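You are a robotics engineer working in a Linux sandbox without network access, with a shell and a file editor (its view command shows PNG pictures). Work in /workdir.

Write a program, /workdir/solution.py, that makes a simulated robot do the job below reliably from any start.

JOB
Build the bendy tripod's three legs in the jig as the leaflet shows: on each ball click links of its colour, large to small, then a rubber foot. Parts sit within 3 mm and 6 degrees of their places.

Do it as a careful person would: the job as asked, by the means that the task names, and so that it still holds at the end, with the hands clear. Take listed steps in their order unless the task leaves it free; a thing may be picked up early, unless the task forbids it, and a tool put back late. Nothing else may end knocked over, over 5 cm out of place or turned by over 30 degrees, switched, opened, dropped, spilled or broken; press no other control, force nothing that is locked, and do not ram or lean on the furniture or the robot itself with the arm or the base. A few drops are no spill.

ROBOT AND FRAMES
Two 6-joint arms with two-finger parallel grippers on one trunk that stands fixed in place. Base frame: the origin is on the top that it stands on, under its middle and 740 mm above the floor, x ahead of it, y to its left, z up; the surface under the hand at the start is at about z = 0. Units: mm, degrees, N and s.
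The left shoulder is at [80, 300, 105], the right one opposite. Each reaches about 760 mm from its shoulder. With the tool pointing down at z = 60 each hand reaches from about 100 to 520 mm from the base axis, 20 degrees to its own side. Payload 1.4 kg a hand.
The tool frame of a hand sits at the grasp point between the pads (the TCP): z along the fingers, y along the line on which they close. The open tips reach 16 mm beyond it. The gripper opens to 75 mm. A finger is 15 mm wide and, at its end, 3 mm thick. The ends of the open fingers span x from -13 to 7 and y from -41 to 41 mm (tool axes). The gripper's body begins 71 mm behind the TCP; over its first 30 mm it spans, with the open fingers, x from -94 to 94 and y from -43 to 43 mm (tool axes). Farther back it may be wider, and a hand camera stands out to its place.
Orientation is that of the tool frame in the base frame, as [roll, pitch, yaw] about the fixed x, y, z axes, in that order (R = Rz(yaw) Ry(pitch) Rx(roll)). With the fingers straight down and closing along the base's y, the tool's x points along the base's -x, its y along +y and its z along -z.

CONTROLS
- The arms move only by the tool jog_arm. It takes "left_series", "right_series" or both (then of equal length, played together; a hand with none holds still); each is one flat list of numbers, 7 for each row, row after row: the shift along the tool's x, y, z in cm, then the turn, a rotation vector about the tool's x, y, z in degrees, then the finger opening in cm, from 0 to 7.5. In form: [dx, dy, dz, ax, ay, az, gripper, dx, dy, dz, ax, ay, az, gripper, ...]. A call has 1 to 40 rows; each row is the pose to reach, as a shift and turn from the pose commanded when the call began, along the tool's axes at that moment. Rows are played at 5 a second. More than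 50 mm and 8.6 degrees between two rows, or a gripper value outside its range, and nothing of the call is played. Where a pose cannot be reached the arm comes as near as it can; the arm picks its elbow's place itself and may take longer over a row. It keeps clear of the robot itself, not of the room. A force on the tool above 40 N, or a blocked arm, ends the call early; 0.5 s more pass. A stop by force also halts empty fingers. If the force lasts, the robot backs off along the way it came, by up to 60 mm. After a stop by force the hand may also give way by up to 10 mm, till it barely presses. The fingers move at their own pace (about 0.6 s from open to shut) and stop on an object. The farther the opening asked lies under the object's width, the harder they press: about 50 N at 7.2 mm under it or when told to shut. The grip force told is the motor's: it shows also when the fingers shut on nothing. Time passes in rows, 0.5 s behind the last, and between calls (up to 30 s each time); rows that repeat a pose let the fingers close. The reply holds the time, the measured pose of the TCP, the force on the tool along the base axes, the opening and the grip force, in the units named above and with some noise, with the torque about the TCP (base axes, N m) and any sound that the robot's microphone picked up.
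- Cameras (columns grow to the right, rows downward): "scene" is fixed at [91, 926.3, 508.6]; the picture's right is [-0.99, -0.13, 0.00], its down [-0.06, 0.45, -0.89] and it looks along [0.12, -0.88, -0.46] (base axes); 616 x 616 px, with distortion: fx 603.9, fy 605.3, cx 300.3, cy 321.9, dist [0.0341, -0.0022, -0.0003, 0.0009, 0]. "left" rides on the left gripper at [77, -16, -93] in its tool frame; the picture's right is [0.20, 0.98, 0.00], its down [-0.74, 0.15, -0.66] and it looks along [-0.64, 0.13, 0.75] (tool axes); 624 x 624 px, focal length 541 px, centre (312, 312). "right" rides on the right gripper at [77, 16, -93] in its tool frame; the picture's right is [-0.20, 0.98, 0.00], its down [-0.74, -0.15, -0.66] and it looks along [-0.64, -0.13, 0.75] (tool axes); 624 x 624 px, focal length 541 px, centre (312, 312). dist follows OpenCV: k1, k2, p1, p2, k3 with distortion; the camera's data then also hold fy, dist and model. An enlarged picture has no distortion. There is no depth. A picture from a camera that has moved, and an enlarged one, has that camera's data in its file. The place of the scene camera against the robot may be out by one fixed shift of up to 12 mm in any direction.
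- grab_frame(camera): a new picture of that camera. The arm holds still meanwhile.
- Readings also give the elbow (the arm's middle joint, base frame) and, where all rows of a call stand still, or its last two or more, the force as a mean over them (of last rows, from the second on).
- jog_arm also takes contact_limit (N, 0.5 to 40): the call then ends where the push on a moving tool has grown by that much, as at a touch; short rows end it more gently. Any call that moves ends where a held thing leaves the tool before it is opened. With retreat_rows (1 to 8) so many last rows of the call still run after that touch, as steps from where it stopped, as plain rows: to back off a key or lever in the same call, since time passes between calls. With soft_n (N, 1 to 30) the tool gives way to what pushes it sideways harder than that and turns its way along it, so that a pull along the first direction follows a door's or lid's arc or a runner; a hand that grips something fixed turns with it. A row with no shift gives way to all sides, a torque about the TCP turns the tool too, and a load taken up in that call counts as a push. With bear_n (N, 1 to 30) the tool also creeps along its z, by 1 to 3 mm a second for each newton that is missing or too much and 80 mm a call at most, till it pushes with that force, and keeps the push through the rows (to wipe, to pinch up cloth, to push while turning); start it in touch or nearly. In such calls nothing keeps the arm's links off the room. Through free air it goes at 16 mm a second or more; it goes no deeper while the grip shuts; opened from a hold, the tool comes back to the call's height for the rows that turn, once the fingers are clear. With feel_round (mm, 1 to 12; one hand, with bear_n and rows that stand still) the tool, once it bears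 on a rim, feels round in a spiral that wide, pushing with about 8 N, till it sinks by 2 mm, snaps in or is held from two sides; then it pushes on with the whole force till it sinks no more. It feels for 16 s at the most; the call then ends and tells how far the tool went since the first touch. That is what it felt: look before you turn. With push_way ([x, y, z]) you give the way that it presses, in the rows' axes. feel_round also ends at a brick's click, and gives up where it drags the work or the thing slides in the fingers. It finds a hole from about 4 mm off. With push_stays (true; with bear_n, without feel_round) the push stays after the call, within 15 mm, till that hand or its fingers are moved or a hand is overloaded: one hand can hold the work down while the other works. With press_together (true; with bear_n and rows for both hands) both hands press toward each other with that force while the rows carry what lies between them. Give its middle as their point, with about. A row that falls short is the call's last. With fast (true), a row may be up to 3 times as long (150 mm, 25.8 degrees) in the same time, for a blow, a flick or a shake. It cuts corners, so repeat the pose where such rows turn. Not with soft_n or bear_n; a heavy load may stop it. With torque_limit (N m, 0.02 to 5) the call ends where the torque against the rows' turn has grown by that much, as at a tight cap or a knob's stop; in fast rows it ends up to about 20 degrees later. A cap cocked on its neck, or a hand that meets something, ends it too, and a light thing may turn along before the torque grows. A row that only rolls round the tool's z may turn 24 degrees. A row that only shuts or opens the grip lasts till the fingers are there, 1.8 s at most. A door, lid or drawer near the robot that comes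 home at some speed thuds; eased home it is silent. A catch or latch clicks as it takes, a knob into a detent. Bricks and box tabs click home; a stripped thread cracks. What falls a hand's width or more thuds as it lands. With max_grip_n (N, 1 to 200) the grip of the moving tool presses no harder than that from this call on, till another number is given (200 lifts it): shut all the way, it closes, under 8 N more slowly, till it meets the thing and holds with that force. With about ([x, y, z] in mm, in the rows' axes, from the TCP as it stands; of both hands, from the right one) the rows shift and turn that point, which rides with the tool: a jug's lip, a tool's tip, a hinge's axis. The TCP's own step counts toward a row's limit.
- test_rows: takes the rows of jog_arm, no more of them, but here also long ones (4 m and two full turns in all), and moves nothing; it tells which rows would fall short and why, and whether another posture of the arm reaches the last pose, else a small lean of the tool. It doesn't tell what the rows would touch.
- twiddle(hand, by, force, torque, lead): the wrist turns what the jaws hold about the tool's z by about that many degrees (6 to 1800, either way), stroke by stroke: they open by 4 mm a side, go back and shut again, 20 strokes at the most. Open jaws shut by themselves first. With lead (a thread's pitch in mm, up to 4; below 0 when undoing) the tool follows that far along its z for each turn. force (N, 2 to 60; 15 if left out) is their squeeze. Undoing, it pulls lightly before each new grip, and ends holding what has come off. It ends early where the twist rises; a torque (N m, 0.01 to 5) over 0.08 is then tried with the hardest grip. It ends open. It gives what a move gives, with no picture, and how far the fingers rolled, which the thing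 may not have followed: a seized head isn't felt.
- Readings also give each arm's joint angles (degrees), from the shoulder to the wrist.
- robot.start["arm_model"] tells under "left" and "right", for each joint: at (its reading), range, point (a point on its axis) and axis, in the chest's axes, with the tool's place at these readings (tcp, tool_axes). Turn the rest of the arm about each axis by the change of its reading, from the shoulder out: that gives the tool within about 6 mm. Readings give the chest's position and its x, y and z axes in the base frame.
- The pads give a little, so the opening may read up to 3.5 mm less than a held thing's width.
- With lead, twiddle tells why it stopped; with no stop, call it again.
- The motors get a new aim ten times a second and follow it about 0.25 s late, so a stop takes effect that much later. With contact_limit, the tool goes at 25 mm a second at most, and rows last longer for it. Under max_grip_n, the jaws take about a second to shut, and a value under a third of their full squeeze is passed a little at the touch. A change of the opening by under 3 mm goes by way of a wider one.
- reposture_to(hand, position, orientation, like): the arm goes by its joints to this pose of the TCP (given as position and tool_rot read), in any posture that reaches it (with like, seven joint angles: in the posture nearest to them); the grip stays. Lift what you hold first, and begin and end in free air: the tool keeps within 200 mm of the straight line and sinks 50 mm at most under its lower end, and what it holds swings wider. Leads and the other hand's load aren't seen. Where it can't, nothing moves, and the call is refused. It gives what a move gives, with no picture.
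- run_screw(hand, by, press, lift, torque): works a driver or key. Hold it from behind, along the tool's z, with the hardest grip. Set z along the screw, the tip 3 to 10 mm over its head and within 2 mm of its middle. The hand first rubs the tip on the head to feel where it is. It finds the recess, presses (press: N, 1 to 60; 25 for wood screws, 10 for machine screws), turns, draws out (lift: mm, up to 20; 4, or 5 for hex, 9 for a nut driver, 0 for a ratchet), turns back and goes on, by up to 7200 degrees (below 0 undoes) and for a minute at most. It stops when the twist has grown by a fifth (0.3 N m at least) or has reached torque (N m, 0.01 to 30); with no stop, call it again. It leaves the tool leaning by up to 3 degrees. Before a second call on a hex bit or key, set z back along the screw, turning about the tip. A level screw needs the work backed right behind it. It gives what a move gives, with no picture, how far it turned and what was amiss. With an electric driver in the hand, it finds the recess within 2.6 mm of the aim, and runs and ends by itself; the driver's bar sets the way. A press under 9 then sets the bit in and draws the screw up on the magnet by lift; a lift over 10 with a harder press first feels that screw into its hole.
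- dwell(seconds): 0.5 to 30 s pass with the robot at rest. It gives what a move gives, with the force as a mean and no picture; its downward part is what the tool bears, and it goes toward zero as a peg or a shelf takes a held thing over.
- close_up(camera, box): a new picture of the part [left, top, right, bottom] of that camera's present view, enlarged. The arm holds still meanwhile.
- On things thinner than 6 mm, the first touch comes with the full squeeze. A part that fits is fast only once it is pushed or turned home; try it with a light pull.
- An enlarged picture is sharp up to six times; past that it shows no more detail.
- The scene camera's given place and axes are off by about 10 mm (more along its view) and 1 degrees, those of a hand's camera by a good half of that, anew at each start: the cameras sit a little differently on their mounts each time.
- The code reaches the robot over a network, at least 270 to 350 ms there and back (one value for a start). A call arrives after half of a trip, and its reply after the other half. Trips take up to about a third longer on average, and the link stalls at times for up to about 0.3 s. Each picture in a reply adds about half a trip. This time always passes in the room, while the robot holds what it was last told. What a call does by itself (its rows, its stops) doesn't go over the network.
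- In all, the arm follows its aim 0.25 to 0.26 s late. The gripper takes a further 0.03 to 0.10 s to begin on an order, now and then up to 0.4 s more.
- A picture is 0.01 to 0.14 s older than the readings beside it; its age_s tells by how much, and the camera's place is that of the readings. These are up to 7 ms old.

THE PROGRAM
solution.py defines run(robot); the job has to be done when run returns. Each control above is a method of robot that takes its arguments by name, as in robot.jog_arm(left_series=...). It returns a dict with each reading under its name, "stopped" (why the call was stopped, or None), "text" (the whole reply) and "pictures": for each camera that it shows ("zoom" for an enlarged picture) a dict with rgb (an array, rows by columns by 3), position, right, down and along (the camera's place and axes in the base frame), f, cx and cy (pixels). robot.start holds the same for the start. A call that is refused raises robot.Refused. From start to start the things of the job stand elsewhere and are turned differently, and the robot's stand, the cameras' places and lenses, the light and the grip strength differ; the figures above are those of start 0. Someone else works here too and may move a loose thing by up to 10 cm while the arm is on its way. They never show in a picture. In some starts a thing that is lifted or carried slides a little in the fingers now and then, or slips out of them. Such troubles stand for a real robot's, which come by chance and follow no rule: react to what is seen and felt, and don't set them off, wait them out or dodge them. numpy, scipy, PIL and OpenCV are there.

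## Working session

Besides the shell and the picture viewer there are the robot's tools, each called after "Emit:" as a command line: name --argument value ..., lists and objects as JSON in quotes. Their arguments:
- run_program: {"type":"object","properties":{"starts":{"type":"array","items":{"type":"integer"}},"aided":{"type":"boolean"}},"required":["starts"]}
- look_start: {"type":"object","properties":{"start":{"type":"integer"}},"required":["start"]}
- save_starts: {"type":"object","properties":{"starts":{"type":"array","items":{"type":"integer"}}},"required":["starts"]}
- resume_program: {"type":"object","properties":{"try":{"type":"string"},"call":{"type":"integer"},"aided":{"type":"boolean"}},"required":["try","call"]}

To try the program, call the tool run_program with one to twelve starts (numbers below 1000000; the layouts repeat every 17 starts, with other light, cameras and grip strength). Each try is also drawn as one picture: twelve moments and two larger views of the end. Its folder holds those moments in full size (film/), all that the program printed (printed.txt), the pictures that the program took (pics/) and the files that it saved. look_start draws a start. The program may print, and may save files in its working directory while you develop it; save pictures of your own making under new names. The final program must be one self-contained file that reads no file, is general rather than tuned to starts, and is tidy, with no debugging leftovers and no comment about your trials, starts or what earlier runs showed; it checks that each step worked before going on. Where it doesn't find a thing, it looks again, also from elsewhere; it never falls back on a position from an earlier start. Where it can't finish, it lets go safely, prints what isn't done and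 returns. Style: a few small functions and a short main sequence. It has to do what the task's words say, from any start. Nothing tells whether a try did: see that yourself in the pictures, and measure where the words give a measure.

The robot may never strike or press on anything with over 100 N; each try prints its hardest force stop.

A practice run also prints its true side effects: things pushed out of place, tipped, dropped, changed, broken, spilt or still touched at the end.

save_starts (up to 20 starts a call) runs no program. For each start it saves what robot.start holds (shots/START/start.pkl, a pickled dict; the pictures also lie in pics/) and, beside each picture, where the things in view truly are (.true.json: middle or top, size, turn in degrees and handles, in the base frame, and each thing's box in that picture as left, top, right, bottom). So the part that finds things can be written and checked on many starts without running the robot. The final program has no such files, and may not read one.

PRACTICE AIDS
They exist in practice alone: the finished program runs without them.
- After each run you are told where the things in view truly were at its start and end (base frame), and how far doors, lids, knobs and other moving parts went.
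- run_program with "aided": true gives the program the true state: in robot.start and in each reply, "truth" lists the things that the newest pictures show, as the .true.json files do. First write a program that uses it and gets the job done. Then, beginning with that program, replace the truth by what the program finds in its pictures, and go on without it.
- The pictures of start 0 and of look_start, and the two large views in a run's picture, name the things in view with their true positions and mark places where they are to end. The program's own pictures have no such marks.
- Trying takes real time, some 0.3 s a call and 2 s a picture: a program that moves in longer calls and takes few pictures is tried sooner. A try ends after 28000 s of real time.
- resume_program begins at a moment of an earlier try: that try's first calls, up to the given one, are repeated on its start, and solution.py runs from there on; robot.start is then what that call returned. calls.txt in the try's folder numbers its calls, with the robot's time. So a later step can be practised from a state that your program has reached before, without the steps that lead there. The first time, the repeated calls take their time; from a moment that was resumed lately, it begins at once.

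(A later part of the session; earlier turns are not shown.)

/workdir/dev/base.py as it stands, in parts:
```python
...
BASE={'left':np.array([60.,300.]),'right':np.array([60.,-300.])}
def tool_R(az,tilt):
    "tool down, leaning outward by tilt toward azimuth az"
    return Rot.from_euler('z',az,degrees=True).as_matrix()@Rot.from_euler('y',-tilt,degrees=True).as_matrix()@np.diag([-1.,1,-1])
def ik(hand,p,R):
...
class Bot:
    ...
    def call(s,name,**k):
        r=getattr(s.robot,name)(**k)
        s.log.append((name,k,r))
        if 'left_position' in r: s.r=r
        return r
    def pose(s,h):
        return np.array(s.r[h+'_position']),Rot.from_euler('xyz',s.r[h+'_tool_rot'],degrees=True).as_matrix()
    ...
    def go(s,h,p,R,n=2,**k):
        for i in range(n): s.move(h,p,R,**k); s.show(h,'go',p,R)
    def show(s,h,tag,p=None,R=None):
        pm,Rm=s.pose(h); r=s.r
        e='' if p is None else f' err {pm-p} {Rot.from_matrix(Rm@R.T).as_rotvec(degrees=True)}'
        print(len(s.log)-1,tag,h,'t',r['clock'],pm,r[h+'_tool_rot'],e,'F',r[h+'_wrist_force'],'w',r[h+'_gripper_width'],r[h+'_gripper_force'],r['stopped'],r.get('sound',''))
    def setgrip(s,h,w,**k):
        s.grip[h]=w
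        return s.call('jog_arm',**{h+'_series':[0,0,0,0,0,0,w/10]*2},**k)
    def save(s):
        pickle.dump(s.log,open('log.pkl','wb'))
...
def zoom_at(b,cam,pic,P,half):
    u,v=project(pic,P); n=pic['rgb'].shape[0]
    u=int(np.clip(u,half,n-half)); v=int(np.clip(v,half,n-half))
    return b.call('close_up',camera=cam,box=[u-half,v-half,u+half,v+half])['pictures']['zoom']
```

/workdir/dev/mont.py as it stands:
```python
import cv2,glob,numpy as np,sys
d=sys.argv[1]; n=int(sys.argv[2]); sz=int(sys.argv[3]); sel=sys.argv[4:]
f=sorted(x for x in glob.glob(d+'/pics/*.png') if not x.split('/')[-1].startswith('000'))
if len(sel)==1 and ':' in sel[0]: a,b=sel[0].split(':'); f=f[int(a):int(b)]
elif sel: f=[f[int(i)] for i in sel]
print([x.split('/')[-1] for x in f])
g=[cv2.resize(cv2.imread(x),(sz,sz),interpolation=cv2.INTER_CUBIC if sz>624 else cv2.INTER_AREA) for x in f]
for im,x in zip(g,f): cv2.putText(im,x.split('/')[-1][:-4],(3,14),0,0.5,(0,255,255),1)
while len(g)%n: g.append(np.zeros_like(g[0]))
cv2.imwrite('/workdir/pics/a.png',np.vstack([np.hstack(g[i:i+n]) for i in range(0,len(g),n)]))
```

Emit:
run_program --starts '[15]' --aided true

```text
start 15: the program ran to its end; ended at 6 s after 7 calls; force stops 0; side effects: none; picture: runs/006_start15/film.png
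truly, at the start (base frame, mm): large orange link middle [381.0, 361.0, 27.0], turned 162.0 degrees; medium orange link middle [227.0, 192.0, 25.0], turned -162.0 degrees; small orange link middle [286.0, 283.0, 22.0], turned 46.0 degrees; rubber foot middle [253.0, -10.0, 15.0], turned 157.0 degrees; large teal link middle [213.0, 25.0, 27.0], turned 71.0 degrees; medium teal link middle [474.0, 387.0, 25.0], turned -2.0 degrees; small teal link middle [155.0, 111.0, 22.0], turned -59.0 degrees; rubber foot middle [569.0, 309.0, 15.0], turned -89.0 degrees; large white link middle [368.0, -1.0, 27.0], turned -45.0 degrees; medium white link middle [165.0, -40.0, 25.0], turned -63.0 degrees; small white link middle [57.0, 77.0, 22.0], turned -9.0 degrees; rubber foot middle [419.0, 467.0, 15.0], turned 132.0 degrees; bendy tripod head middle [325.0, 142.0, 46.0], turned -135.0 degrees; leaflet middle [497.0, -102.0, 133.0], turned -136.0 degrees
truly, at the end (base frame, mm): large orange link middle [381.0, 361.0, 27.0], turned 162.0 degrees; medium orange link middle [227.0, 192.0, 25.0], turned -162.0 degrees; small orange link middle [286.0, 283.0, 22.0], turned 46.0 degrees; rubber foot middle [253.0, -10.0, 15.0], turned 157.0 degrees; large teal link middle [213.0, 25.0, 27.0], turned 71.0 degrees; medium teal link middle [474.0, 387.0, 25.0], turned -2.0 degrees; small teal link middle [155.0, 111.0, 22.0], turned -59.0 degrees; rubber foot middle [569.0, 309.0, 15.0], turned -89.0 degrees; large white link middle [368.0, -1.0, 27.0], turned -45.0 degrees; medium white link middle [165.0, -40.0, 25.0], turned -63.0 degrees; small white link middle [57.0, 77.0, 22.0], turned -9.0 degrees; rubber foot middle [419.0, 467.0, 15.0], turned 132.0 degrees; leaflet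 middle [497.0, -102.0, 133.0], turned -136.0 degrees
1 go left t 2.5 [297.3 557.2 229. ] [179.7, 29.5, -130.3]  err [-2.7 -2.8 -1. ] [-0.21  0.52 -0.15] F [-0.6, -0.9, -2.3] w 75.0 0.1 None 
2 go left t 3.6 [300.3 561.3 231.4] [179.9, 30.2, -129.9]  err [0.3 1.3 1.4] [ 0.21 -0.06  0.15] F [0.8, -0.5, 0.4] w 75.0 0.0 None
```

```bash
cd /workdir; python3 dev/mont.py runs/006_start15 3 616
```

```text
['003_zoom.png', '004_zoom.png', '005_zoom.png', '006_zoom.png', '008_zoom.png']
```

View /workdir/pics/a.png

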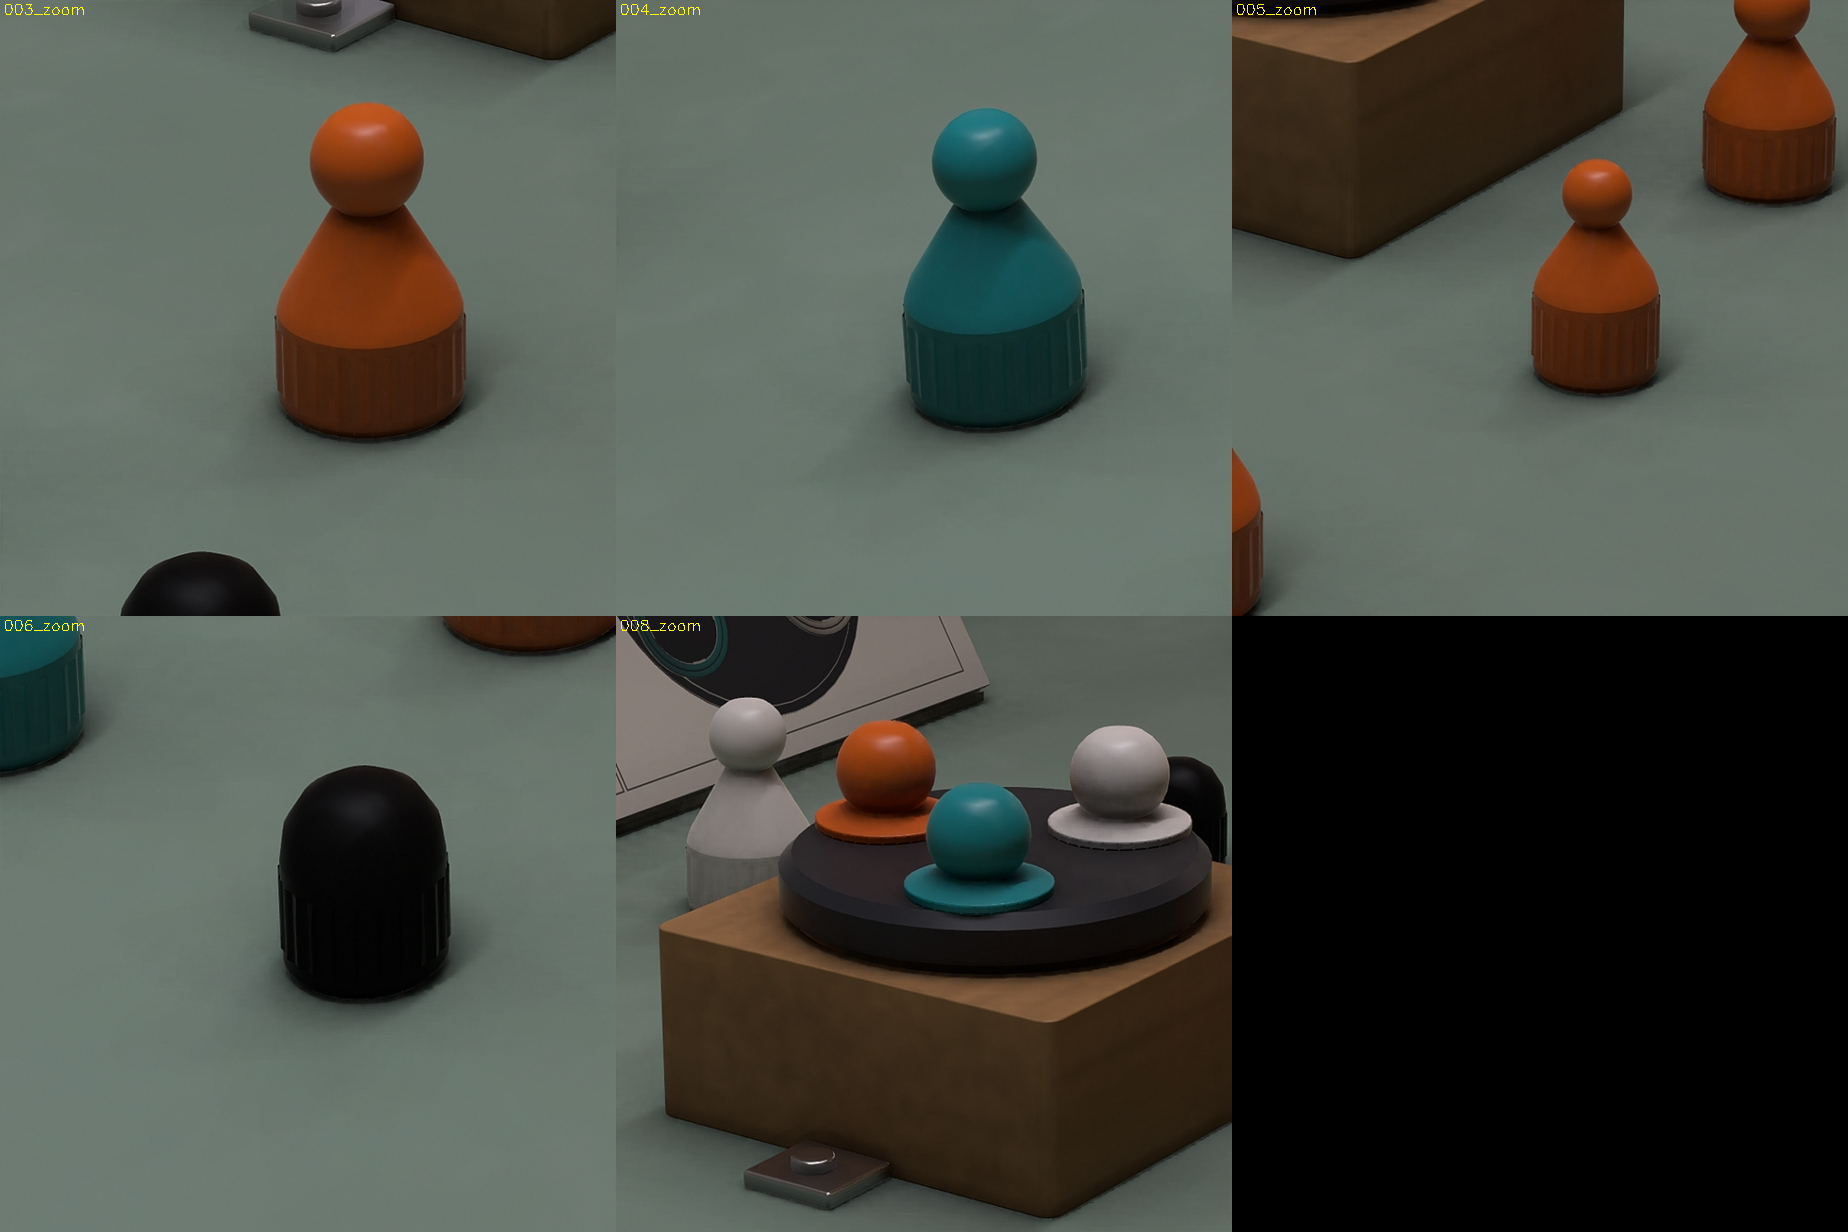

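```bash
cd /workdir; cat > dev/prof.py <<'E'
import sys; sys.path.insert(0,'dev')
from base import *
from scipy.optimize import minimize
from scipy.ndimage import map_coordinates
L=pickle.load(open('runs/006_start15/log.pkl','rb'))
Z=[r['pictures']['zoom'] for n,k,r in L if n=='close_up']
out=np.full((900,1600,3),255,np.uint8)
for j,(c,P,seed,H,D) in enumerate(zip(Z,[(381,361,27),(474,387,25),(286,283,22),(419,467,15)],[(370,280),(380,280),(365,290),(360,260)],[55,49,44,30],[33,29,25,25])):
    im=c['rgb'].astype(float); s=im.sum(2)+1
    f=[(im[...,0]-im[...,1])/s-0.12,(im[...,1]-im[...,0])/s-0.16,(im[...,0]-im[...,1])/s-0.12,(150-s)/100][j]
    f=cv2.resize(f,None,fx=4,fy=4,interpolation=cv2.INTER_LINEAR)
    n,lab=cv2.connectedComponents((f>0).astype(np.uint8)); m=(lab==lab[seed[1]*4,seed[0]*4]).astype(np.uint8)
    ct=max(cv2.findContours(m,cv2.RETR_EXTERNAL,cv2.CHAIN_APPROX_NONE)[0],key=len)[:,0]; ct=(ct+.5)/4-.5
    rays=c['along']+np.outer((ct[:,0]-c['cx'])/c['f'],c['right'])+np.outer((ct[:,1]-c['cy'])/c['f'],c['down'])
    # orthonormal frame about mean ray; find the axis by symmetry with true distance
    dist=np.linalg.norm(np.array(P)-c['position'])
    hs=np.arange(-3,60,0.25)
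    def env(x):
        mid=rays.mean(0); mid/=np.linalg.norm(mid); side=np.cross([0,0,1],mid); side/=np.linalg.norm(side)
        O=c['position']+mid*dist+side*x[0]; ax=np.array([0,0,1.])+side*x[1]; ax/=np.linalg.norm(ax)
        O=O-ax*(H*.42)
        t=((O-c['position'])@ax+hs[:,None])/(rays@ax)
        Q=c['position']+t[...,None]*rays-O-hs[:,None,None]*ax
        r=np.linalg.norm(Q,axis=2); sg=(Q@side)>0
        return np.where(sg,r,99).min(1),np.where(~sg,r,99).min(1)
    x=minimize(lambda x:np.abs(np.subtract(*env(x))).mean(),[0,0],method='Nelder-Mead',options=dict(initial_simplex=[[0,0],[1,0],[0,.02]])).x
    a,b=env(x); r=(a+b)/2
    top=hs[(hs>H*.8)][np.argmin(r[hs>H*.8])]
    print(j,x,'top',top); h=hs-top+H
    print(' '.join(f'{hh:.0f}:{np.interp(hh,h,r):.2f}' for hh in np.arange(0,H+1)))
    pts=np.c_[20+400*j+r*14,860-h*14].astype(np.int32); cv2.polylines(out,[pts],False,(0,0,255))
    for k in range(0,60,5): cv2.line(out,(20+400*j,860-k*14),(20+400*j+280,860-k*14),(200,200,200))
    for k in range(0,21,5): cv2.line(out,(20+400*j+k*14,860),(20+400*j+k*14,20),(200,200,200))
cv2.imwrite('pics/a.png',out)
E
python3 dev/prof.py
```

```text
0 [ 0.45 -0.  ] top 58.0
0:15.67 1:15.79 2:15.89 3:16.04 4:16.01 5:16.05 6:16.06 7:16.13 8:16.28 9:16.33 10:16.32 11:16.35 12:16.27 13:16.15 14:16.00 15:16.01 16:16.14 17:16.03 18:15.74 19:15.42 20:14.98 21:14.43 22:13.85 23:13.28 24:12.71 25:12.14 26:11.57 27:10.99 28:10.42 29:9.85 30:9.28 31:8.69 32:8.10 33:7.53 34:6.95 35:6.38 36:6.11 37:6.48 38:7.22 39:7.91 40:8.50 41:8.97 42:9.27 43:9.50 44:9.62 45:9.67 46:9.54 47:9.32 48:9.02 49:8.54 50:7.92 51:7.10 52:6.02 53:4.48 54:2.23 55:0.07
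1 [-0.68 -0.01] top 51.5
0:13.29 1:13.50 2:13.56 3:13.56 4:13.58 5:13.59 6:13.56 7:13.59 8:13.70 9:13.77 10:13.75 11:13.50 12:13.37 13:13.43 14:13.53 15:13.83 16:14.04 17:13.79 18:13.43 19:13.02 20:12.47 21:11.81 22:11.22 23:10.65 24:10.03 25:9.42 26:8.86 27:8.19 28:7.50 29:6.89 30:6.04 31:5.27 32:4.82 33:4.96 34:5.66 35:6.34 36:6.97 37:7.36 38:7.71 39:7.91 40:8.02 41:7.99 42:7.85 43:7.52 44:7.02 45:6.33 46:5.46 47:4.07 48:1.94 49:0.19
2 [ 0.28 -0.01] top 45.25
0:11.75 1:11.93 2:11.96 3:12.21 4:12.46 5:12.46 6:12.43 7:12.43 8:12.45 9:12.44 10:12.46 11:12.46 12:12.48 13:12.39 14:12.22 15:12.18 16:12.22 17:12.19 18:11.88 19:11.56 20:11.18 21:10.54 22:9.90 23:9.25 24:8.59 25:7.93 26:7.27 27:6.62 28:5.95 29:5.26 30:4.61 31:4.26 32:4.85 33:5.58 34:6.11 35:6.46 36:6.69 37:6.74 38:6.68 39:6.45 40:5.97 41:5.35 42:4.34 43:2.56 44:0.02
3 [ 0.05 -0.  ] top 33.25
0:12.24 1:12.26 2:12.46 3:12.54 4:12.54 5:12.53 6:12.51 7:12.53 8:12.54 9:12.52 10:12.51 11:12.52 12:12.54 13:12.47 14:12.36 15:12.19 16:12.12 17:11.98 18:11.86 19:11.73 20:11.59 21:11.22 22:10.62 23:10.02 24:9.40 25:8.68 26:7.15 27:5.55 28:3.79 29:1.99 30:0.21
```

```bash
cd /workdir; cat > dev/col.py <<'E'
import sys; sys.path.insert(0,'dev')
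from base import *
ims=[]
for s in range(17):
    d=pickle.load(open(f'shots/{s}/start.pkl','rb'))
    o=''
    for c in ['left','right','scene']:
        im=d['pictures'][c]['rgb']; f=cv2.blur(im.astype(np.float32),(5,5))+4
        a=np.log(f[...,0]/f[...,1]); b=np.log(f[...,2]/f[...,1]); m=(a<-0.02)&(a>-.45)&(f[...,1]>60)
        o+=f' {c} {np.median(im[m],0)} a {np.percentile(a[m],[5,50,95])} b {np.median(b[m]):.2f}' if c!='scene' else f' sc {np.median(a[m]):.2f}'
    p=d['pictures']['left']; R=Rot.from_euler('xyz',d['left_tool_rot'],degrees=True).as_matrix()
    print(s,o,R.T@(p['position']-d['left_position']),R.T@p['along'],p['f'])
    ims.append(cv2.resize(d['pictures']['left']['rgb'][...,::-1],(312,312),interpolation=cv2.INTER_AREA))
ims.append(ims[0]*0)
cv2.imwrite('pics/a.png',np.vstack([np.hstack(ims[i:i+6]) for i in (0,6,12)]))
E
python3 dev/col.py
```

```text
0  left [ 95. 103.  91.] a [-0.1  -0.09 -0.05] b -0.11 right [118. 131. 118.] a [-0.1  -0.09 -0.08] b -0.10 sc -0.11 [ 77.37 -15.79 -93.23] [-0.64  0.13  0.75] 541.2
1  left [82. 89. 80.] a [-0.1  -0.08 -0.05] b -0.09 right [ 96. 109. 100.] a [-0.14 -0.13 -0.11] b -0.08 sc -0.13 [ 77.97 -16.1  -93.6 ] [-0.64  0.13  0.75] 541.2
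numpy/_core/fromnumeric.py:3860: RuntimeWarning: Mean of empty slice.
  return _methods._mean(a, axis=axis, dtype=dtype,
numpy/_core/_methods.py:136: RuntimeWarning: invalid value encountered in divide
  ret = um.true_divide(
Traceback (most recent call last):
  File "/workdir/dev/col.py", line 10, in <module>
    o+=f' {c} {np.median(im[m],0)} a {np.percentile(a[m],[5,50,95])} b {np.median(b[m]):.2f}' if c!='scene' else f' sc {np.median(a[m]):.2f}'
                                      ~~~~~~~~~~~~~^^^^^^^^^^^^^^^^
IndexError: index -1 is out of bounds for axis 0 with size 0
```

View /workdir/pics/a.png

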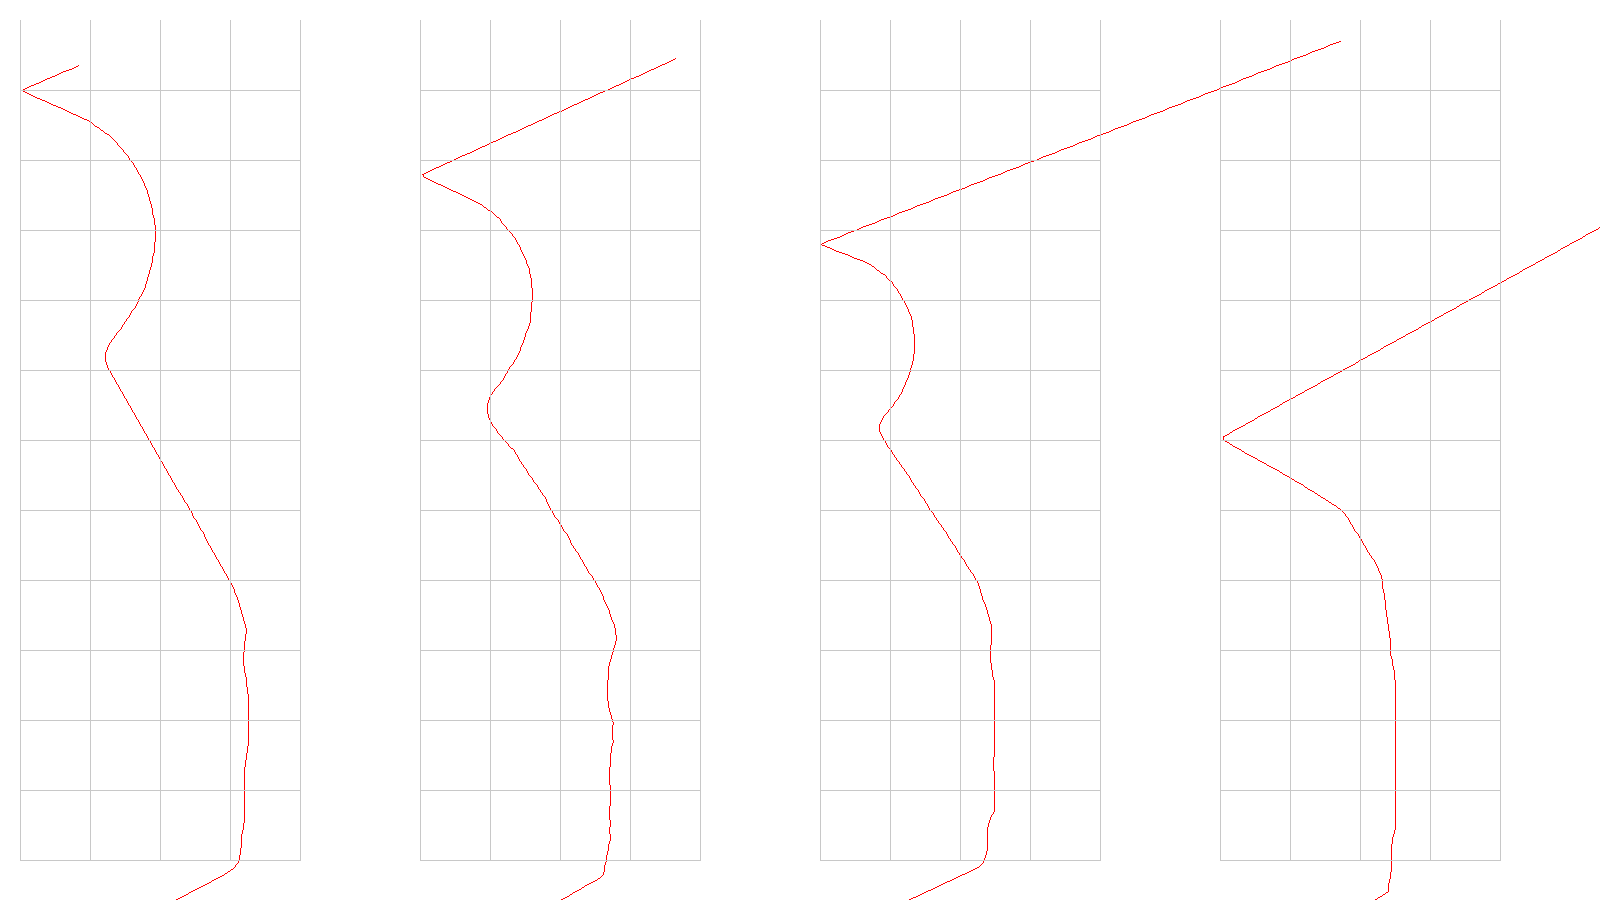

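```bash
cd /workdir; sed -i 's/m=(a<-0.02)&(a>-.45)&(f\[...,1\]>60)/m=(a<0.06)\&(a>-.45)\&(f[...,1]>60)/' dev/col.py; python3 dev/col.py
```

```text
0  left [ 95. 103.  91.] a [-0.1  -0.09 -0.05] b -0.11 right [118. 131. 118.] a [-0.1  -0.09 -0.08] b -0.10 sc -0.10 [ 77.37 -15.79 -93.23] [-0.64  0.13  0.75] 541.2
1  left [82. 89. 80.] a [-0.1  -0.08 -0.05] b -0.09 right [ 96. 110. 100.] a [-0.14 -0.13  0.03] b -0.07 sc -0.11 [ 77.97 -16.1  -93.6 ] [-0.64  0.13  0.75] 541.2
2  left [120. 119. 102.] a [-0.    0.01  0.04] b -0.15 right [109. 107.  93.] a [0.01 0.02 0.03] b -0.13 sc -0.10 [ 77.54 -15.9  -93.59] [-0.64  0.13  0.75] 541.2
3  left [118. 131. 121.] a [-0.11 -0.09 -0.04] b -0.07 right [ 96. 108.  98.] a [-0.12 -0.11 -0.1 ] b -0.09 sc -0.11 [ 77.71 -15.99 -93.55] [-0.64  0.13  0.76] 541.2
4  left [119. 127. 112.] a [-0.08 -0.06 -0.03] b -0.12 right [114. 118. 100.] a [-0.04 -0.03 -0.02] b -0.15 sc -0.04 [ 77.84 -16.13 -93.31] [-0.64  0.13  0.75] 541.2
5  left [ 93. 110. 106.] a [-0.2  -0.18  0.01] b -0.03 right [122. 131. 118.] a [-0.08 -0.07 -0.05] b -0.08 sc -0.09 [ 77.91 -16.23 -93.27] [-0.64  0.13  0.75] 541.2
6  left [100. 108. 105.] a [-0.1  -0.08 -0.04] b -0.02 right [107. 111.  96.] a [-0.05 -0.03 -0.02] b -0.13 sc -0.03 [ 77.65 -15.9  -93.88] [-0.64  0.13  0.75] 541.2
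7  left [88. 99. 89.] a [-0.13 -0.11 -0.08] b -0.10 right [103. 116. 104.] a [-0.13 -0.11 -0.1 ] b -0.09 sc -0.08 [ 77.3  -15.86 -93.53] [-0.64  0.13  0.75] 541.2
8  left [127. 143. 134.] a [-0.13 -0.11 -0.08] b -0.07 right [129. 133. 115.] a [-0.04 -0.02 -0.01] b -0.12 sc -0.08 [ 77.02 -16.19 -93.76] [-0.64  0.13  0.75] 541.2
9  left [142. 153. 135.] a [-0.09 -0.07 -0.04] b -0.12 right [ 97. 109.  98.] a [-0.12 -0.11 -0.1 ] b -0.11 sc -0.18 [ 77.08 -15.74 -93.58] [-0.64  0.13  0.75] 541.2
10  left [ 97.5 108.   98. ] a [-0.12 -0.1  -0.07] b -0.09 right [ 93. 108. 100.] a [-0.16 -0.14 -0.13] b -0.06 sc -0.11 [ 77.77 -16.29 -93.6 ] [-0.64  0.13  0.75] 541.2
11  left [100. 115. 115.] a [-0.16 -0.14  0.05] b -0.00 right [82. 92. 88.] a [-0.13 -0.11 -0.1 ] b -0.03 sc -0.14 [ 77.88 -15.99 -93.71] [-0.64  0.13  0.75] 541.2
12  left [100. 116. 107.] a [-0.16 -0.14  0.03] b -0.08 right [67. 77. 70.] a [-0.15 -0.14  0.04] b -0.09 sc -0.12 [ 77.51 -15.53 -93.58] [-0.64  0.13  0.75] 541.2
13  left [107. 123. 114.] a [-0.15 -0.12  0.05] b -0.07 right [140. 156. 140.] a [-0.12 -0.11 -0.01] b -0.10 sc -0.13 [ 77.57 -15.7  -93.71] [-0.64  0.13  0.75] 541.2
14  left [88. 96. 83.] a [-0.1  -0.08 -0.04] b -0.14 right [100. 111.  95.] a [-0.11 -0.1  -0.08] b -0.13 sc -0.09 [ 77.44 -16.39 -93.37] [-0.64  0.13  0.75] 541.2
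15  left [ 97. 113. 106.] a [-0.16 -0.15 -0.12] b -0.06 right [71. 75. 68.] a [-0.08 -0.06  0.04] b -0.11 sc -0.10 [ 77.84 -16.19 -93.57] [-0.64  0.13  0.75] 541.2
16  left [112. 123. 109.] a [-0.1  -0.09 -0.06] b -0.11 right [116. 127. 111.] a [-0.1  -0.09 -0.07] b -0.11 sc -0.11 [ 77.47 -15.86 -93.49] [-0.64  0.13  0.75] 541.2
```

View /workdir/pics/a.png

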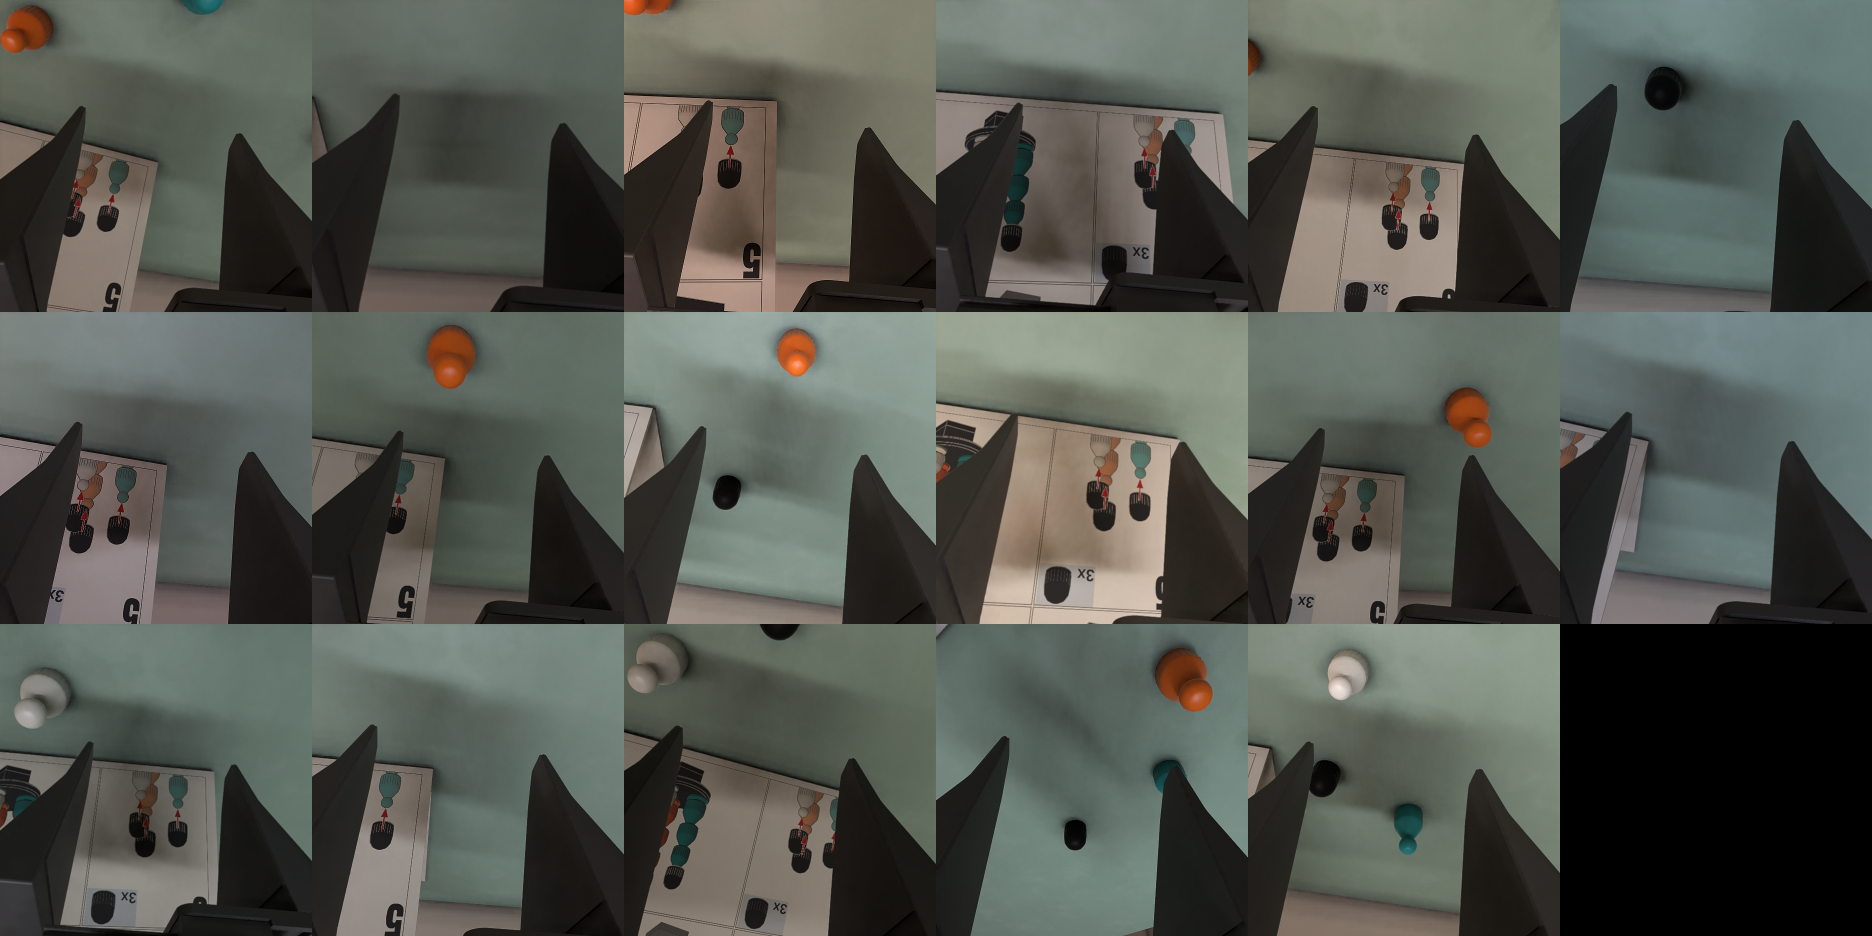

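```bash
cd /workdir; cat >> dev/base.py <<'E'
def fk(hand,q):
    ph,q2,q3,q4,q5,q6=np.radians(q)
    a=np.radians(103.75)-q2-q3; th=q2+q3+q4-np.pi
    P=np.array([20+264.05*np.sin(q2)+252.2*np.cos(a)-74*np.sin(th),0,105+264.05*np.cos(q2)+252.2*np.sin(a)-74*np.cos(th)])
    R=Rot.from_euler('YXZ',[th,q5,-q6]).as_matrix()@np.diag([-1.,1,-1])
    Z=Rot.from_euler('z',ph).as_matrix()
    return Z@(P+R@[44.,0,165.])+[*BASE[hand],0],Z@R
E
cat > dev/t.py <<'E'
import sys; sys.path.insert(0,'dev')
from base import *
q=[20,10,90,50,30,70]; p,R=fk('left',q); print(ik('left',p,R))
cam=np.array([77.6,-16,-93.5]); al=np.array([-.644,.13,.754])
rng=np.random.default_rng(0)
res=[]
for i in range(150000):
    q=rng.uniform([0,-60,20,-84,-80,-112],[0,60,170,84,80,112]); p,R=fk('left',q)
    c=p+R@cam; v=R@al
    if v[2]>-.8 or c[2]<250: continue
    hit=c-v*c[2]/v[2]
    res.append([np.degrees(np.arccos(-v[2])),np.hypot(hit[0]-60,hit[1]-300),c[2],p[2],*q])
res=np.array(res)
for a in (15,25,35):
  for r in (100,200,300,400):
    m=res[(res[:,0]<a)&(abs(res[:,1]-r)<50)]
    if len(m): print(a,r,m[m[:,2].argmax()].round())
E
python3 dev/t.py
```

```text
[20. 10. 90. 50. 30. 70.]
15 100 [ 10. 146. 265. 144.   0. -35. 136.  79. -32. -83.]
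15 200 [  11.  222.  359.  239.    0.  -51.  130.   82.  -49. -107.]
15 300 [   4.  264.  411.  289.    0.  -26.  104.   79.  -35. -109.]
15 400 [  10.  400.  460.  340.    0.   -2.   77.   81.  -42. -100.]
25 100 [ 10. 146. 265. 144.   0. -35. 136.  79. -32. -83.]
25 200 [ 24. 249. 367. 255.   0. -52. 121.  80. -37. -89.]
25 300 [  23.  348.  452.  341.    0.  -34.  110.   84.  -62. -105.]
25 400 [  24.  425.  468.  357.    0.  -27.   99.   67.  -43. -106.]
35 100 [ 10. 146. 265. 144.   0. -35. 136.  79. -32. -83.]
35 200 [ 24. 249. 367. 255.   0. -52. 121.  80. -37. -89.]
35 300 [  23.  348.  452.  341.    0.  -34.  110.   84.  -62. -105.]
35 400 [ 29. 396. 484. 377.   0. -39.  98.  81. -48. -97.]
```

```bash
cd /workdir; cat >> dev/base.py <<'E'
def jmove(b,h,q1):
    p0,R0=b.pose(h); q0=ik(h,p0,R0); rows=[]; lp,lR=p0,R0
    for t in np.linspace(0,1,201)[1:]:
        p,R=fk(h,q0+(np.array(q1)-q0)*t)
        if t==1 or np.linalg.norm(p-lp)>38 or Rot.from_matrix(lR.T@R).magnitude()>np.radians(7):
            rows+=list(R0.T@(p-p0)/10)+list(Rot.from_matrix(R0.T@R).as_rotvec(degrees=True))+[b.grip[h]/10]; lp,lR=p,R
    r=b.call('jog_arm',**{h+'_series':[float(x) for x in rows]}); b.show(h,'jm',p,R); return r
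E
cat > dev/e4.py <<'E'
def run(robot):
    b=Bot(robot)
    head=[t['centre'] for t in robot.start['truth'] if 'head' in t['name']][0]
    try:
        b.call('grab_frame',camera='scene')
        for h,sg in (('left',1),('right',-1)):
            b.go(h,[280,300*sg,175],tool_R(0,8),n=1)
        for h,sg in (('left',1),('right',-1)):
            b.setgrip(h,0); b.call('grab_frame',camera=h)
            for az in (60,20,-20,-60):
                jmove(b,h,[az*sg,-12,106,80,0,0]); b.call('grab_frame',camera=h)
            for az in (-20,20,60,100):
                jmove(b,h,[az*sg,-22,102,80,-35*sg,-105*sg]); b.call('grab_frame',camera=h)
            jmove(b,h,[0,-12,106,80,0,0])
            b.setgrip(h,50)
            v=np.array(head[:2])-BASE[h]; az=np.degrees(np.arctan2(v[1],v[0])); e=np.r_[v/np.linalg.norm(v),0]
            for back,z,tilt,da in [(40,170,25,0),(30,120,25,0),(0,110,25,0),(0,140,25,0),(0,170,25,0),(0,195,25,0),(0,170,25,0),(0,140,25,0),(0,110,25,0),(0,120,10,0),(0,120,40,0),(0,120,25,30),(0,120,25,-30),(0,120,25,0),(80,150,25,0)]:
                q=ik(h,np.r_[head[:2],z]-e*back,tool_R(az+da,tilt))
                if q is None or q[3]>86: continue
                jmove(b,h,q); b.call('grab_frame',camera=h)
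            jmove(b,h,[20*sg,-12,106,80,0,0])
    finally: b.save()
E
cat dev/base.py dev/e4.py > solution.py
```

```text
(no output)
```

Emit:
run_program --starts '[1,12]' --aided true

```text
start 1: the program ran to its end; ended at 150 s after 105 calls; force stops 0; side effects: none; picture: runs/007_start1/film.png
truly, at the start (base frame, mm): large orange link middle [320.0, 295.0, 27.0], turned -158.0 degrees; medium orange link middle [341.0, -268.0, 25.0], turned -100.0 degrees; small orange link middle [175.0, -81.0, 22.0], turned -15.0 degrees; rubber foot middle [340.0, -177.0, 15.0], turned -78.0 degrees; large teal link middle [174.0, -389.0, 27.0], turned -66.0 degrees; medium teal link middle [250.0, 79.0, 25.0], turned -116.0 degrees; small teal link middle [183.0, -200.0, 22.0], turned -129.0 degrees; rubber foot middle [200.0, 297.0, 15.0], turned -160.0 degrees; large white link middle [116.0, 35.0, 27.0], turned -31.0 degrees; medium white link middle [386.0, 42.0, 25.0], turned 163.0 degrees; small white link middle [276.0, -160.0, 22.0], turned -116.0 degrees; rubber foot middle [279.0, 154.0, 15.0], turned 170.0 degrees; leaflet middle [557.0, -29.0, 133.0], turned -88.0 degrees; bendy tripod head middle [279.0, -20.0, 46.0], turned -90.0 degrees
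truly, at the end (base frame, mm): large orange link middle [320.0, 295.0, 27.0], turned -158.0 degrees; medium orange link middle [341.0, -268.0, 25.0], turned -100.0 degrees; small orange link middle [175.0, -81.0, 22.0], turned -15.0 degrees; rubber foot middle [340.0, -177.0, 15.0], turned -78.0 degrees; large teal link middle [174.0, -389.0, 27.0], turned -66.0 degrees; medium teal link middle [250.0, 79.0, 25.0], turned -116.0 degrees; small teal link middle [183.0, -200.0, 22.0], turned -129.0 degrees; large white link middle [116.0, 35.0, 27.0], turned -31.0 degrees; medium white link middle [386.0, 42.0, 25.0], turned 163.0 degrees; small white link middle [276.0, -160.0, 22.0], turned -116.0 degrees; rubber foot middle [279.0, 154.0, 15.0], turned 170.0 degrees; bendy tripod head middle [279.0, -20.0, 46.0], turned -90.0 degrees
7, -37.6, -13.5]  err [-2.97 -1.32 -2.55] [-0.31 -0.    0.16] F [0.7, -0.2, 0.2] w 0.1 41.3 None 
73 jm right t 111.4 [ 255.9 -299.1  168.8] [179.2, 6.6, 179.5]  err [1.02 0.9  5.1 ] [ 0.79 -0.6  -0.41] F [0.7, 0.2, 0.6] w 0.1 41.3 None 
75 jm right t 115.5 [253.8 -53.5 168.1] [-179.9, 24.7, -128.1]  err [-0.56 -1.99 -1.9 ] [-0.29  0.11 -0.11] F [1.0, 0.9, 1.6] w 50.2 0.0 None 
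77 jm right t 117.5 [260.6 -42.2 122.3] [180.0, 25.3, -128.1]  err [0.08 1.43 2.3 ] [ 0.24 -0.18 -0.07] F [1.4, 2.0, 0.7] w 50.2 0.1 None 
79 jm right t 119.2 [276.6 -21.6 108.5] [-179.9, 24.8, -127.7]  err [-2.4 -1.6 -1.5] [-0.21  0.05  0.29] F [-1.0, -2.3, -1.1] w 50.2 0.1 None 
81 jm right t 121.0 [281.6 -18.3 140.2] [-179.8, 25.3, -127.6]  err [2.6 1.7 0.2] [ 0.13 -0.33  0.35] F [-0.1, -1.2, -1.7] w 50.2 0.1 None 
83 jm right t 122.8 [281.1 -20.5 169.7] [179.9, 25.0, -128.1]  err [ 2.1 -0.5 -0.3] [ 0.06  0.07 -0.03] F [-0.7, -0.6, -1.8] w 50.2 0.0 None 
85 jm right t 124.7 [280.9 -20.4 196. ] [179.8, 25.1, -128.2]  err [ 1.9 -0.4  1. ] [ 0.19  0.08 -0.08] F [-1.2, -1.2, -1.3] w 50.2 0.1 None 
87 jm right t 126.4 [277.9 -20.  167.3] [-179.7, 24.1, -127.8]  err [-1.1 -0.  -2.7] [-0.88  0.34  0.11] F [2.1, 2.5, 1.4] w 50.2 0.1 None 
89 jm right t 128.2 [277.9 -18.9 140.1] [179.8, 25.2, -128.3]  err [-1.1  1.1  0.1] [ 0.27  0.02 -0.18] F [2.5, 2.2, 1.7] w 50.2 0.1 None 
91 jm right t 130.0 [278.6 -18.9 111.6] [179.8, 25.4, -128.4]  err [-0.4  1.1  1.6] [ 0.43 -0.11 -0.28] F [0.8, 1.8, 2.0] w 50.2 0.0 None 
93 jm right t 132.3 [277.  -19.6 119.4] [-179.9, 10.1, -127.8]  err [-2.   0.4 -0.6] [ 0.02 -0.14  0.21] F [-2.1, -3.1, -2.1] w 50.2 0.0 None 
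95 jm right t 134.8 [279.5 -19.8 118.6] [-180.0, 39.5, -128.4]  err [ 0.5  0.2 -1.4] [-0.39  0.31 -0.37] F [1.2, 1.6, -0.1] w 50.2 0.0 None 
97 jm right t 137.4 [277.9 -19.6 121.7] [-179.5, 25.3, -97.4]  err [-1.1  0.4  1.7] [ 0.24 -0.49  0.42] F [-3.2, -2.9, -1.4] w 50.2 0.0 None 
99 jm right t 140.9 [280.2 -21.3 120. ] [179.5, 24.7, -158.1]  err [ 1.2 -1.3 -0. ] [0.31 0.45 0.14] F [1.0, -0.3, 0.2] w 50.2 0.0 None 
101 jm right t 143.5 [276.8 -19.  117.6] [-179.4, 24.5, -128.1]  err [-2.2  1.  -2.4] [-0.73 -0.12 -0.32] F [-0.4, -1.0, -0.6] w 50.2 0.0 None 
103 jm right t 145.7 [232.  -84.8 151.4] [179.9, 25.3, -128.3]  err [ 2.29 -1.79  1.4 ] [ 0.29 -0.11 -0.23] F [0.8, 1.7, 2.3] w 50.2 0.1 None 
105 jm right t 149.5 [ 245.3 -367.1  161.9] [180.0, 6.3, 160.5]  err [ 2.17 -0.45 -1.8 ] [-0.1  -0.28  0.5 ] F [0.3, -0.6, 1.5] w 50.2 0.0 None

start 12: the program ran to its end; ended at 145 s after 105 calls; force stops 0; side effects: none; picture: runs/007_start12/film.png
truly, at the start (base frame, mm): large orange link middle [149.0, 194.0, 27.0], turned 147.0 degrees; medium orange link middle [261.0, 197.0, 25.0], turned 16.0 degrees; small orange link middle [188.0, 73.0, 22.0], turned 175.0 degrees; rubber foot middle [239.0, -276.0, 15.0], turned -161.0 degrees; medium teal link middle [261.0, 484.0, 25.0], turned 177.0 degrees; small teal link middle [357.0, -234.0, 22.0], turned -110.0 degrees; rubber foot middle [197.0, 137.0, 15.0], turned -170.0 degrees; large white link middle [404.0, 212.0, 27.0], turned 111.0 degrees; medium white link middle [329.0, -85.0, 25.0], turned -6.0 degrees; small white link middle [404.0, 49.0, 22.0], turned 152.0 degrees; rubber foot middle [326.0, 270.0, 15.0], turned 39.0 degrees; leaflet middle [565.0, 159.0, 133.0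], turned -88.0 degrees; bendy tripod head middle [279.0, 80.0, 46.0], turned -90.0 degrees
truly, at the end (base frame, mm): large orange link middle [149.0, 194.0, 27.0], turned 147.0 degrees; medium orange link middle [261.0, 197.0, 25.0], turned 16.0 degrees; small orange link middle [188.0, 73.0, 22.0], turned 175.0 degrees; rubber foot middle [239.0, -276.0, 15.0], turned -161.0 degrees; large teal link middle [421.0, -107.0, 27.0], turned -130.0 degrees; medium teal link middle [261.0, 484.0, 25.0], turned 177.0 degrees; small teal link middle [357.0, -234.0, 22.0], turned -110.0 degrees; rubber foot middle [197.0, 137.0, 15.0], turned -170.0 degrees; large white link middle [404.0, 212.0, 27.0], turned 111.0 degrees; medium white link middle [329.0, -85.0, 25.0], turned -6.0 degrees; small white link middle [404.0, 49.0, 22.0], turned 152.0 degrees; rubber foot middle [326.0, 270.0, 15.0], turned 39.0 degrees; bendy tripod head middle [279.0, 80.0, 46.0], turned -90.0 degrees; leaflet middle [565.0, 159.0, 133.0], turned -88.0 degrees
, -37.7, -14.2]  err [-0.17  0.98 -0.15] [ 0.44 -0.29  0.07] F [-1.1, -0.6, 0.8] w 0.1 41.6 None 
73 jm right t 107.7 [ 253.9 -302.5  163.4] [-180.0, 6.0, 179.3]  err [-0.98 -2.5  -0.3 ] [-0.   0.  -0.7] F [-0.1, 0.4, -0.6] w 0.1 42.0 None 
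75 jm right t 112.3 [257.5  44.6 169.1] [179.8, 24.6, -120.0]  err [-1.53 -0.74 -0.9 ] [-0.26  0.36  0.04] F [0.2, -1.1, -0.8] w 50.4 0.1 None 
77 jm right t 114.2 [264.4  54.9 123.7] [-179.9, 25.4, -119.9]  err [0.38 0.89 3.7 ] [ 0.3  -0.28  0.01] F [1.0, 0.6, 1.2] w 50.4 0.1 None 
79 jm right t 116.0 [277.2  78.2 105.5] [179.9, 24.4, -120.0]  err [-1.8 -1.8 -4.5] [-0.47  0.38 -0.  ] F [-2.2, -2.3, -1.1] w 50.4 0.1 None 
81 jm right t 117.8 [279.7  80.9 143.7] [-180.0, 25.7, -120.0]  err [0.7 0.9 3.7] [ 0.61 -0.35 -0.04] F [-2.2, -3.5, -2.2] w 50.4 0.1 None 
83 jm right t 119.4 [279.9  79.9 169.4] [180.0, 25.2, -120.0]  err [ 0.9 -0.1 -0.6] [ 0.17 -0.1  -0.04] F [-2.3, -2.7, -3.1] w 50.4 0.0 None 
85 jm right t 121.1 [280.2  79.4 194.8] [180.0, 24.8, -119.9]  err [ 1.2 -0.6 -0.2] [-0.17  0.1   0.06] F [-2.3, -4.6, -2.1] w 50.4 0.1 None 
87 jm right t 122.7 [280.2  81.  166.3] [-179.9, 24.2, -119.9]  err [ 1.2  1.  -3.7] [-0.74  0.32  0.01] F [2.7, 4.5, 1.8] w 50.4 0.2 None 
89 jm right t 124.5 [278.6  79.6 140.5] [-179.9, 24.8, -119.8]  err [-0.4 -0.4  0.5] [-0.22  0.02  0.11] F [1.8, 3.6, 1.6] w 50.4 0.1 None 
91 jm right t 126.2 [279.3  81.3 110.2] [-179.9, 25.6, -119.8]  err [0.3 1.3 0.2] [ 0.48 -0.38  0.11] F [0.7, 0.6, 2.0] w 50.4 0.0 None 
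93 jm right t 128.2 [277.4  79.2 122.2] [-179.9, 10.5, -120.0]  err [-1.6 -0.8  2.2] [ 0.38 -0.34 -0.06] F [-1.2, -2.5, -0.7] w 50.4 0.0 None 
95 jm right t 130.7 [280.5  80.6 116.6] [179.5, 39.5, -120.6]  err [ 1.5  0.6 -3.4] [-0.24  0.58 -0.32] F [-1.1, -1.3, -1.5] w 50.4 0.1 None 
97 jm right t 133.2 [277.1  80.5 121.7] [-179.5, 25.2, -89.6]  err [-1.9  0.5  1.7] [ 0.2  -0.45  0.14] F [-1.7, -1.3, -0.5] w 50.4 0.0 None 
99 jm right t 136.6 [280.1  79.3 121.3] [179.8, 24.8, -149.7]  err [ 1.1 -0.7  1.3] [0.06 0.26 0.34] F [-1.6, -1.7, -0.5] w 50.4 0.0 None 
101 jm right t 139.1 [278.2  80.  116.8] [-179.5, 24.6, -120.2]  err [-0.8 -0.  -3.2] [-0.57 -0.19 -0.45] F [0.3, 0.8, 1.5] w 50.4 0.0 None 
103 jm right t 141.2 [240.1  13.4 149.7] [179.7, 25.2, -119.8]  err [ 1.05  2.71 -0.3 ] [0.31 0.14 0.28] F [0.6, 1.4, -0.9] w 50.4 0.2 None 
105 jm right t 145.1 [ 245.4 -369.1  166.3] [180.0, 6.3, 159.8]  err [ 2.27 -2.45  2.6 ] [-0.1  -0.28 -0.2 ] F [2.1, 0.6, 0.8] w 50.4 0.0 None
```

```bash
cd /workdir; python3 dev/mont.py runs/007_start12 5 380 0:25 >/dev/null
```

```text
(no output)
```

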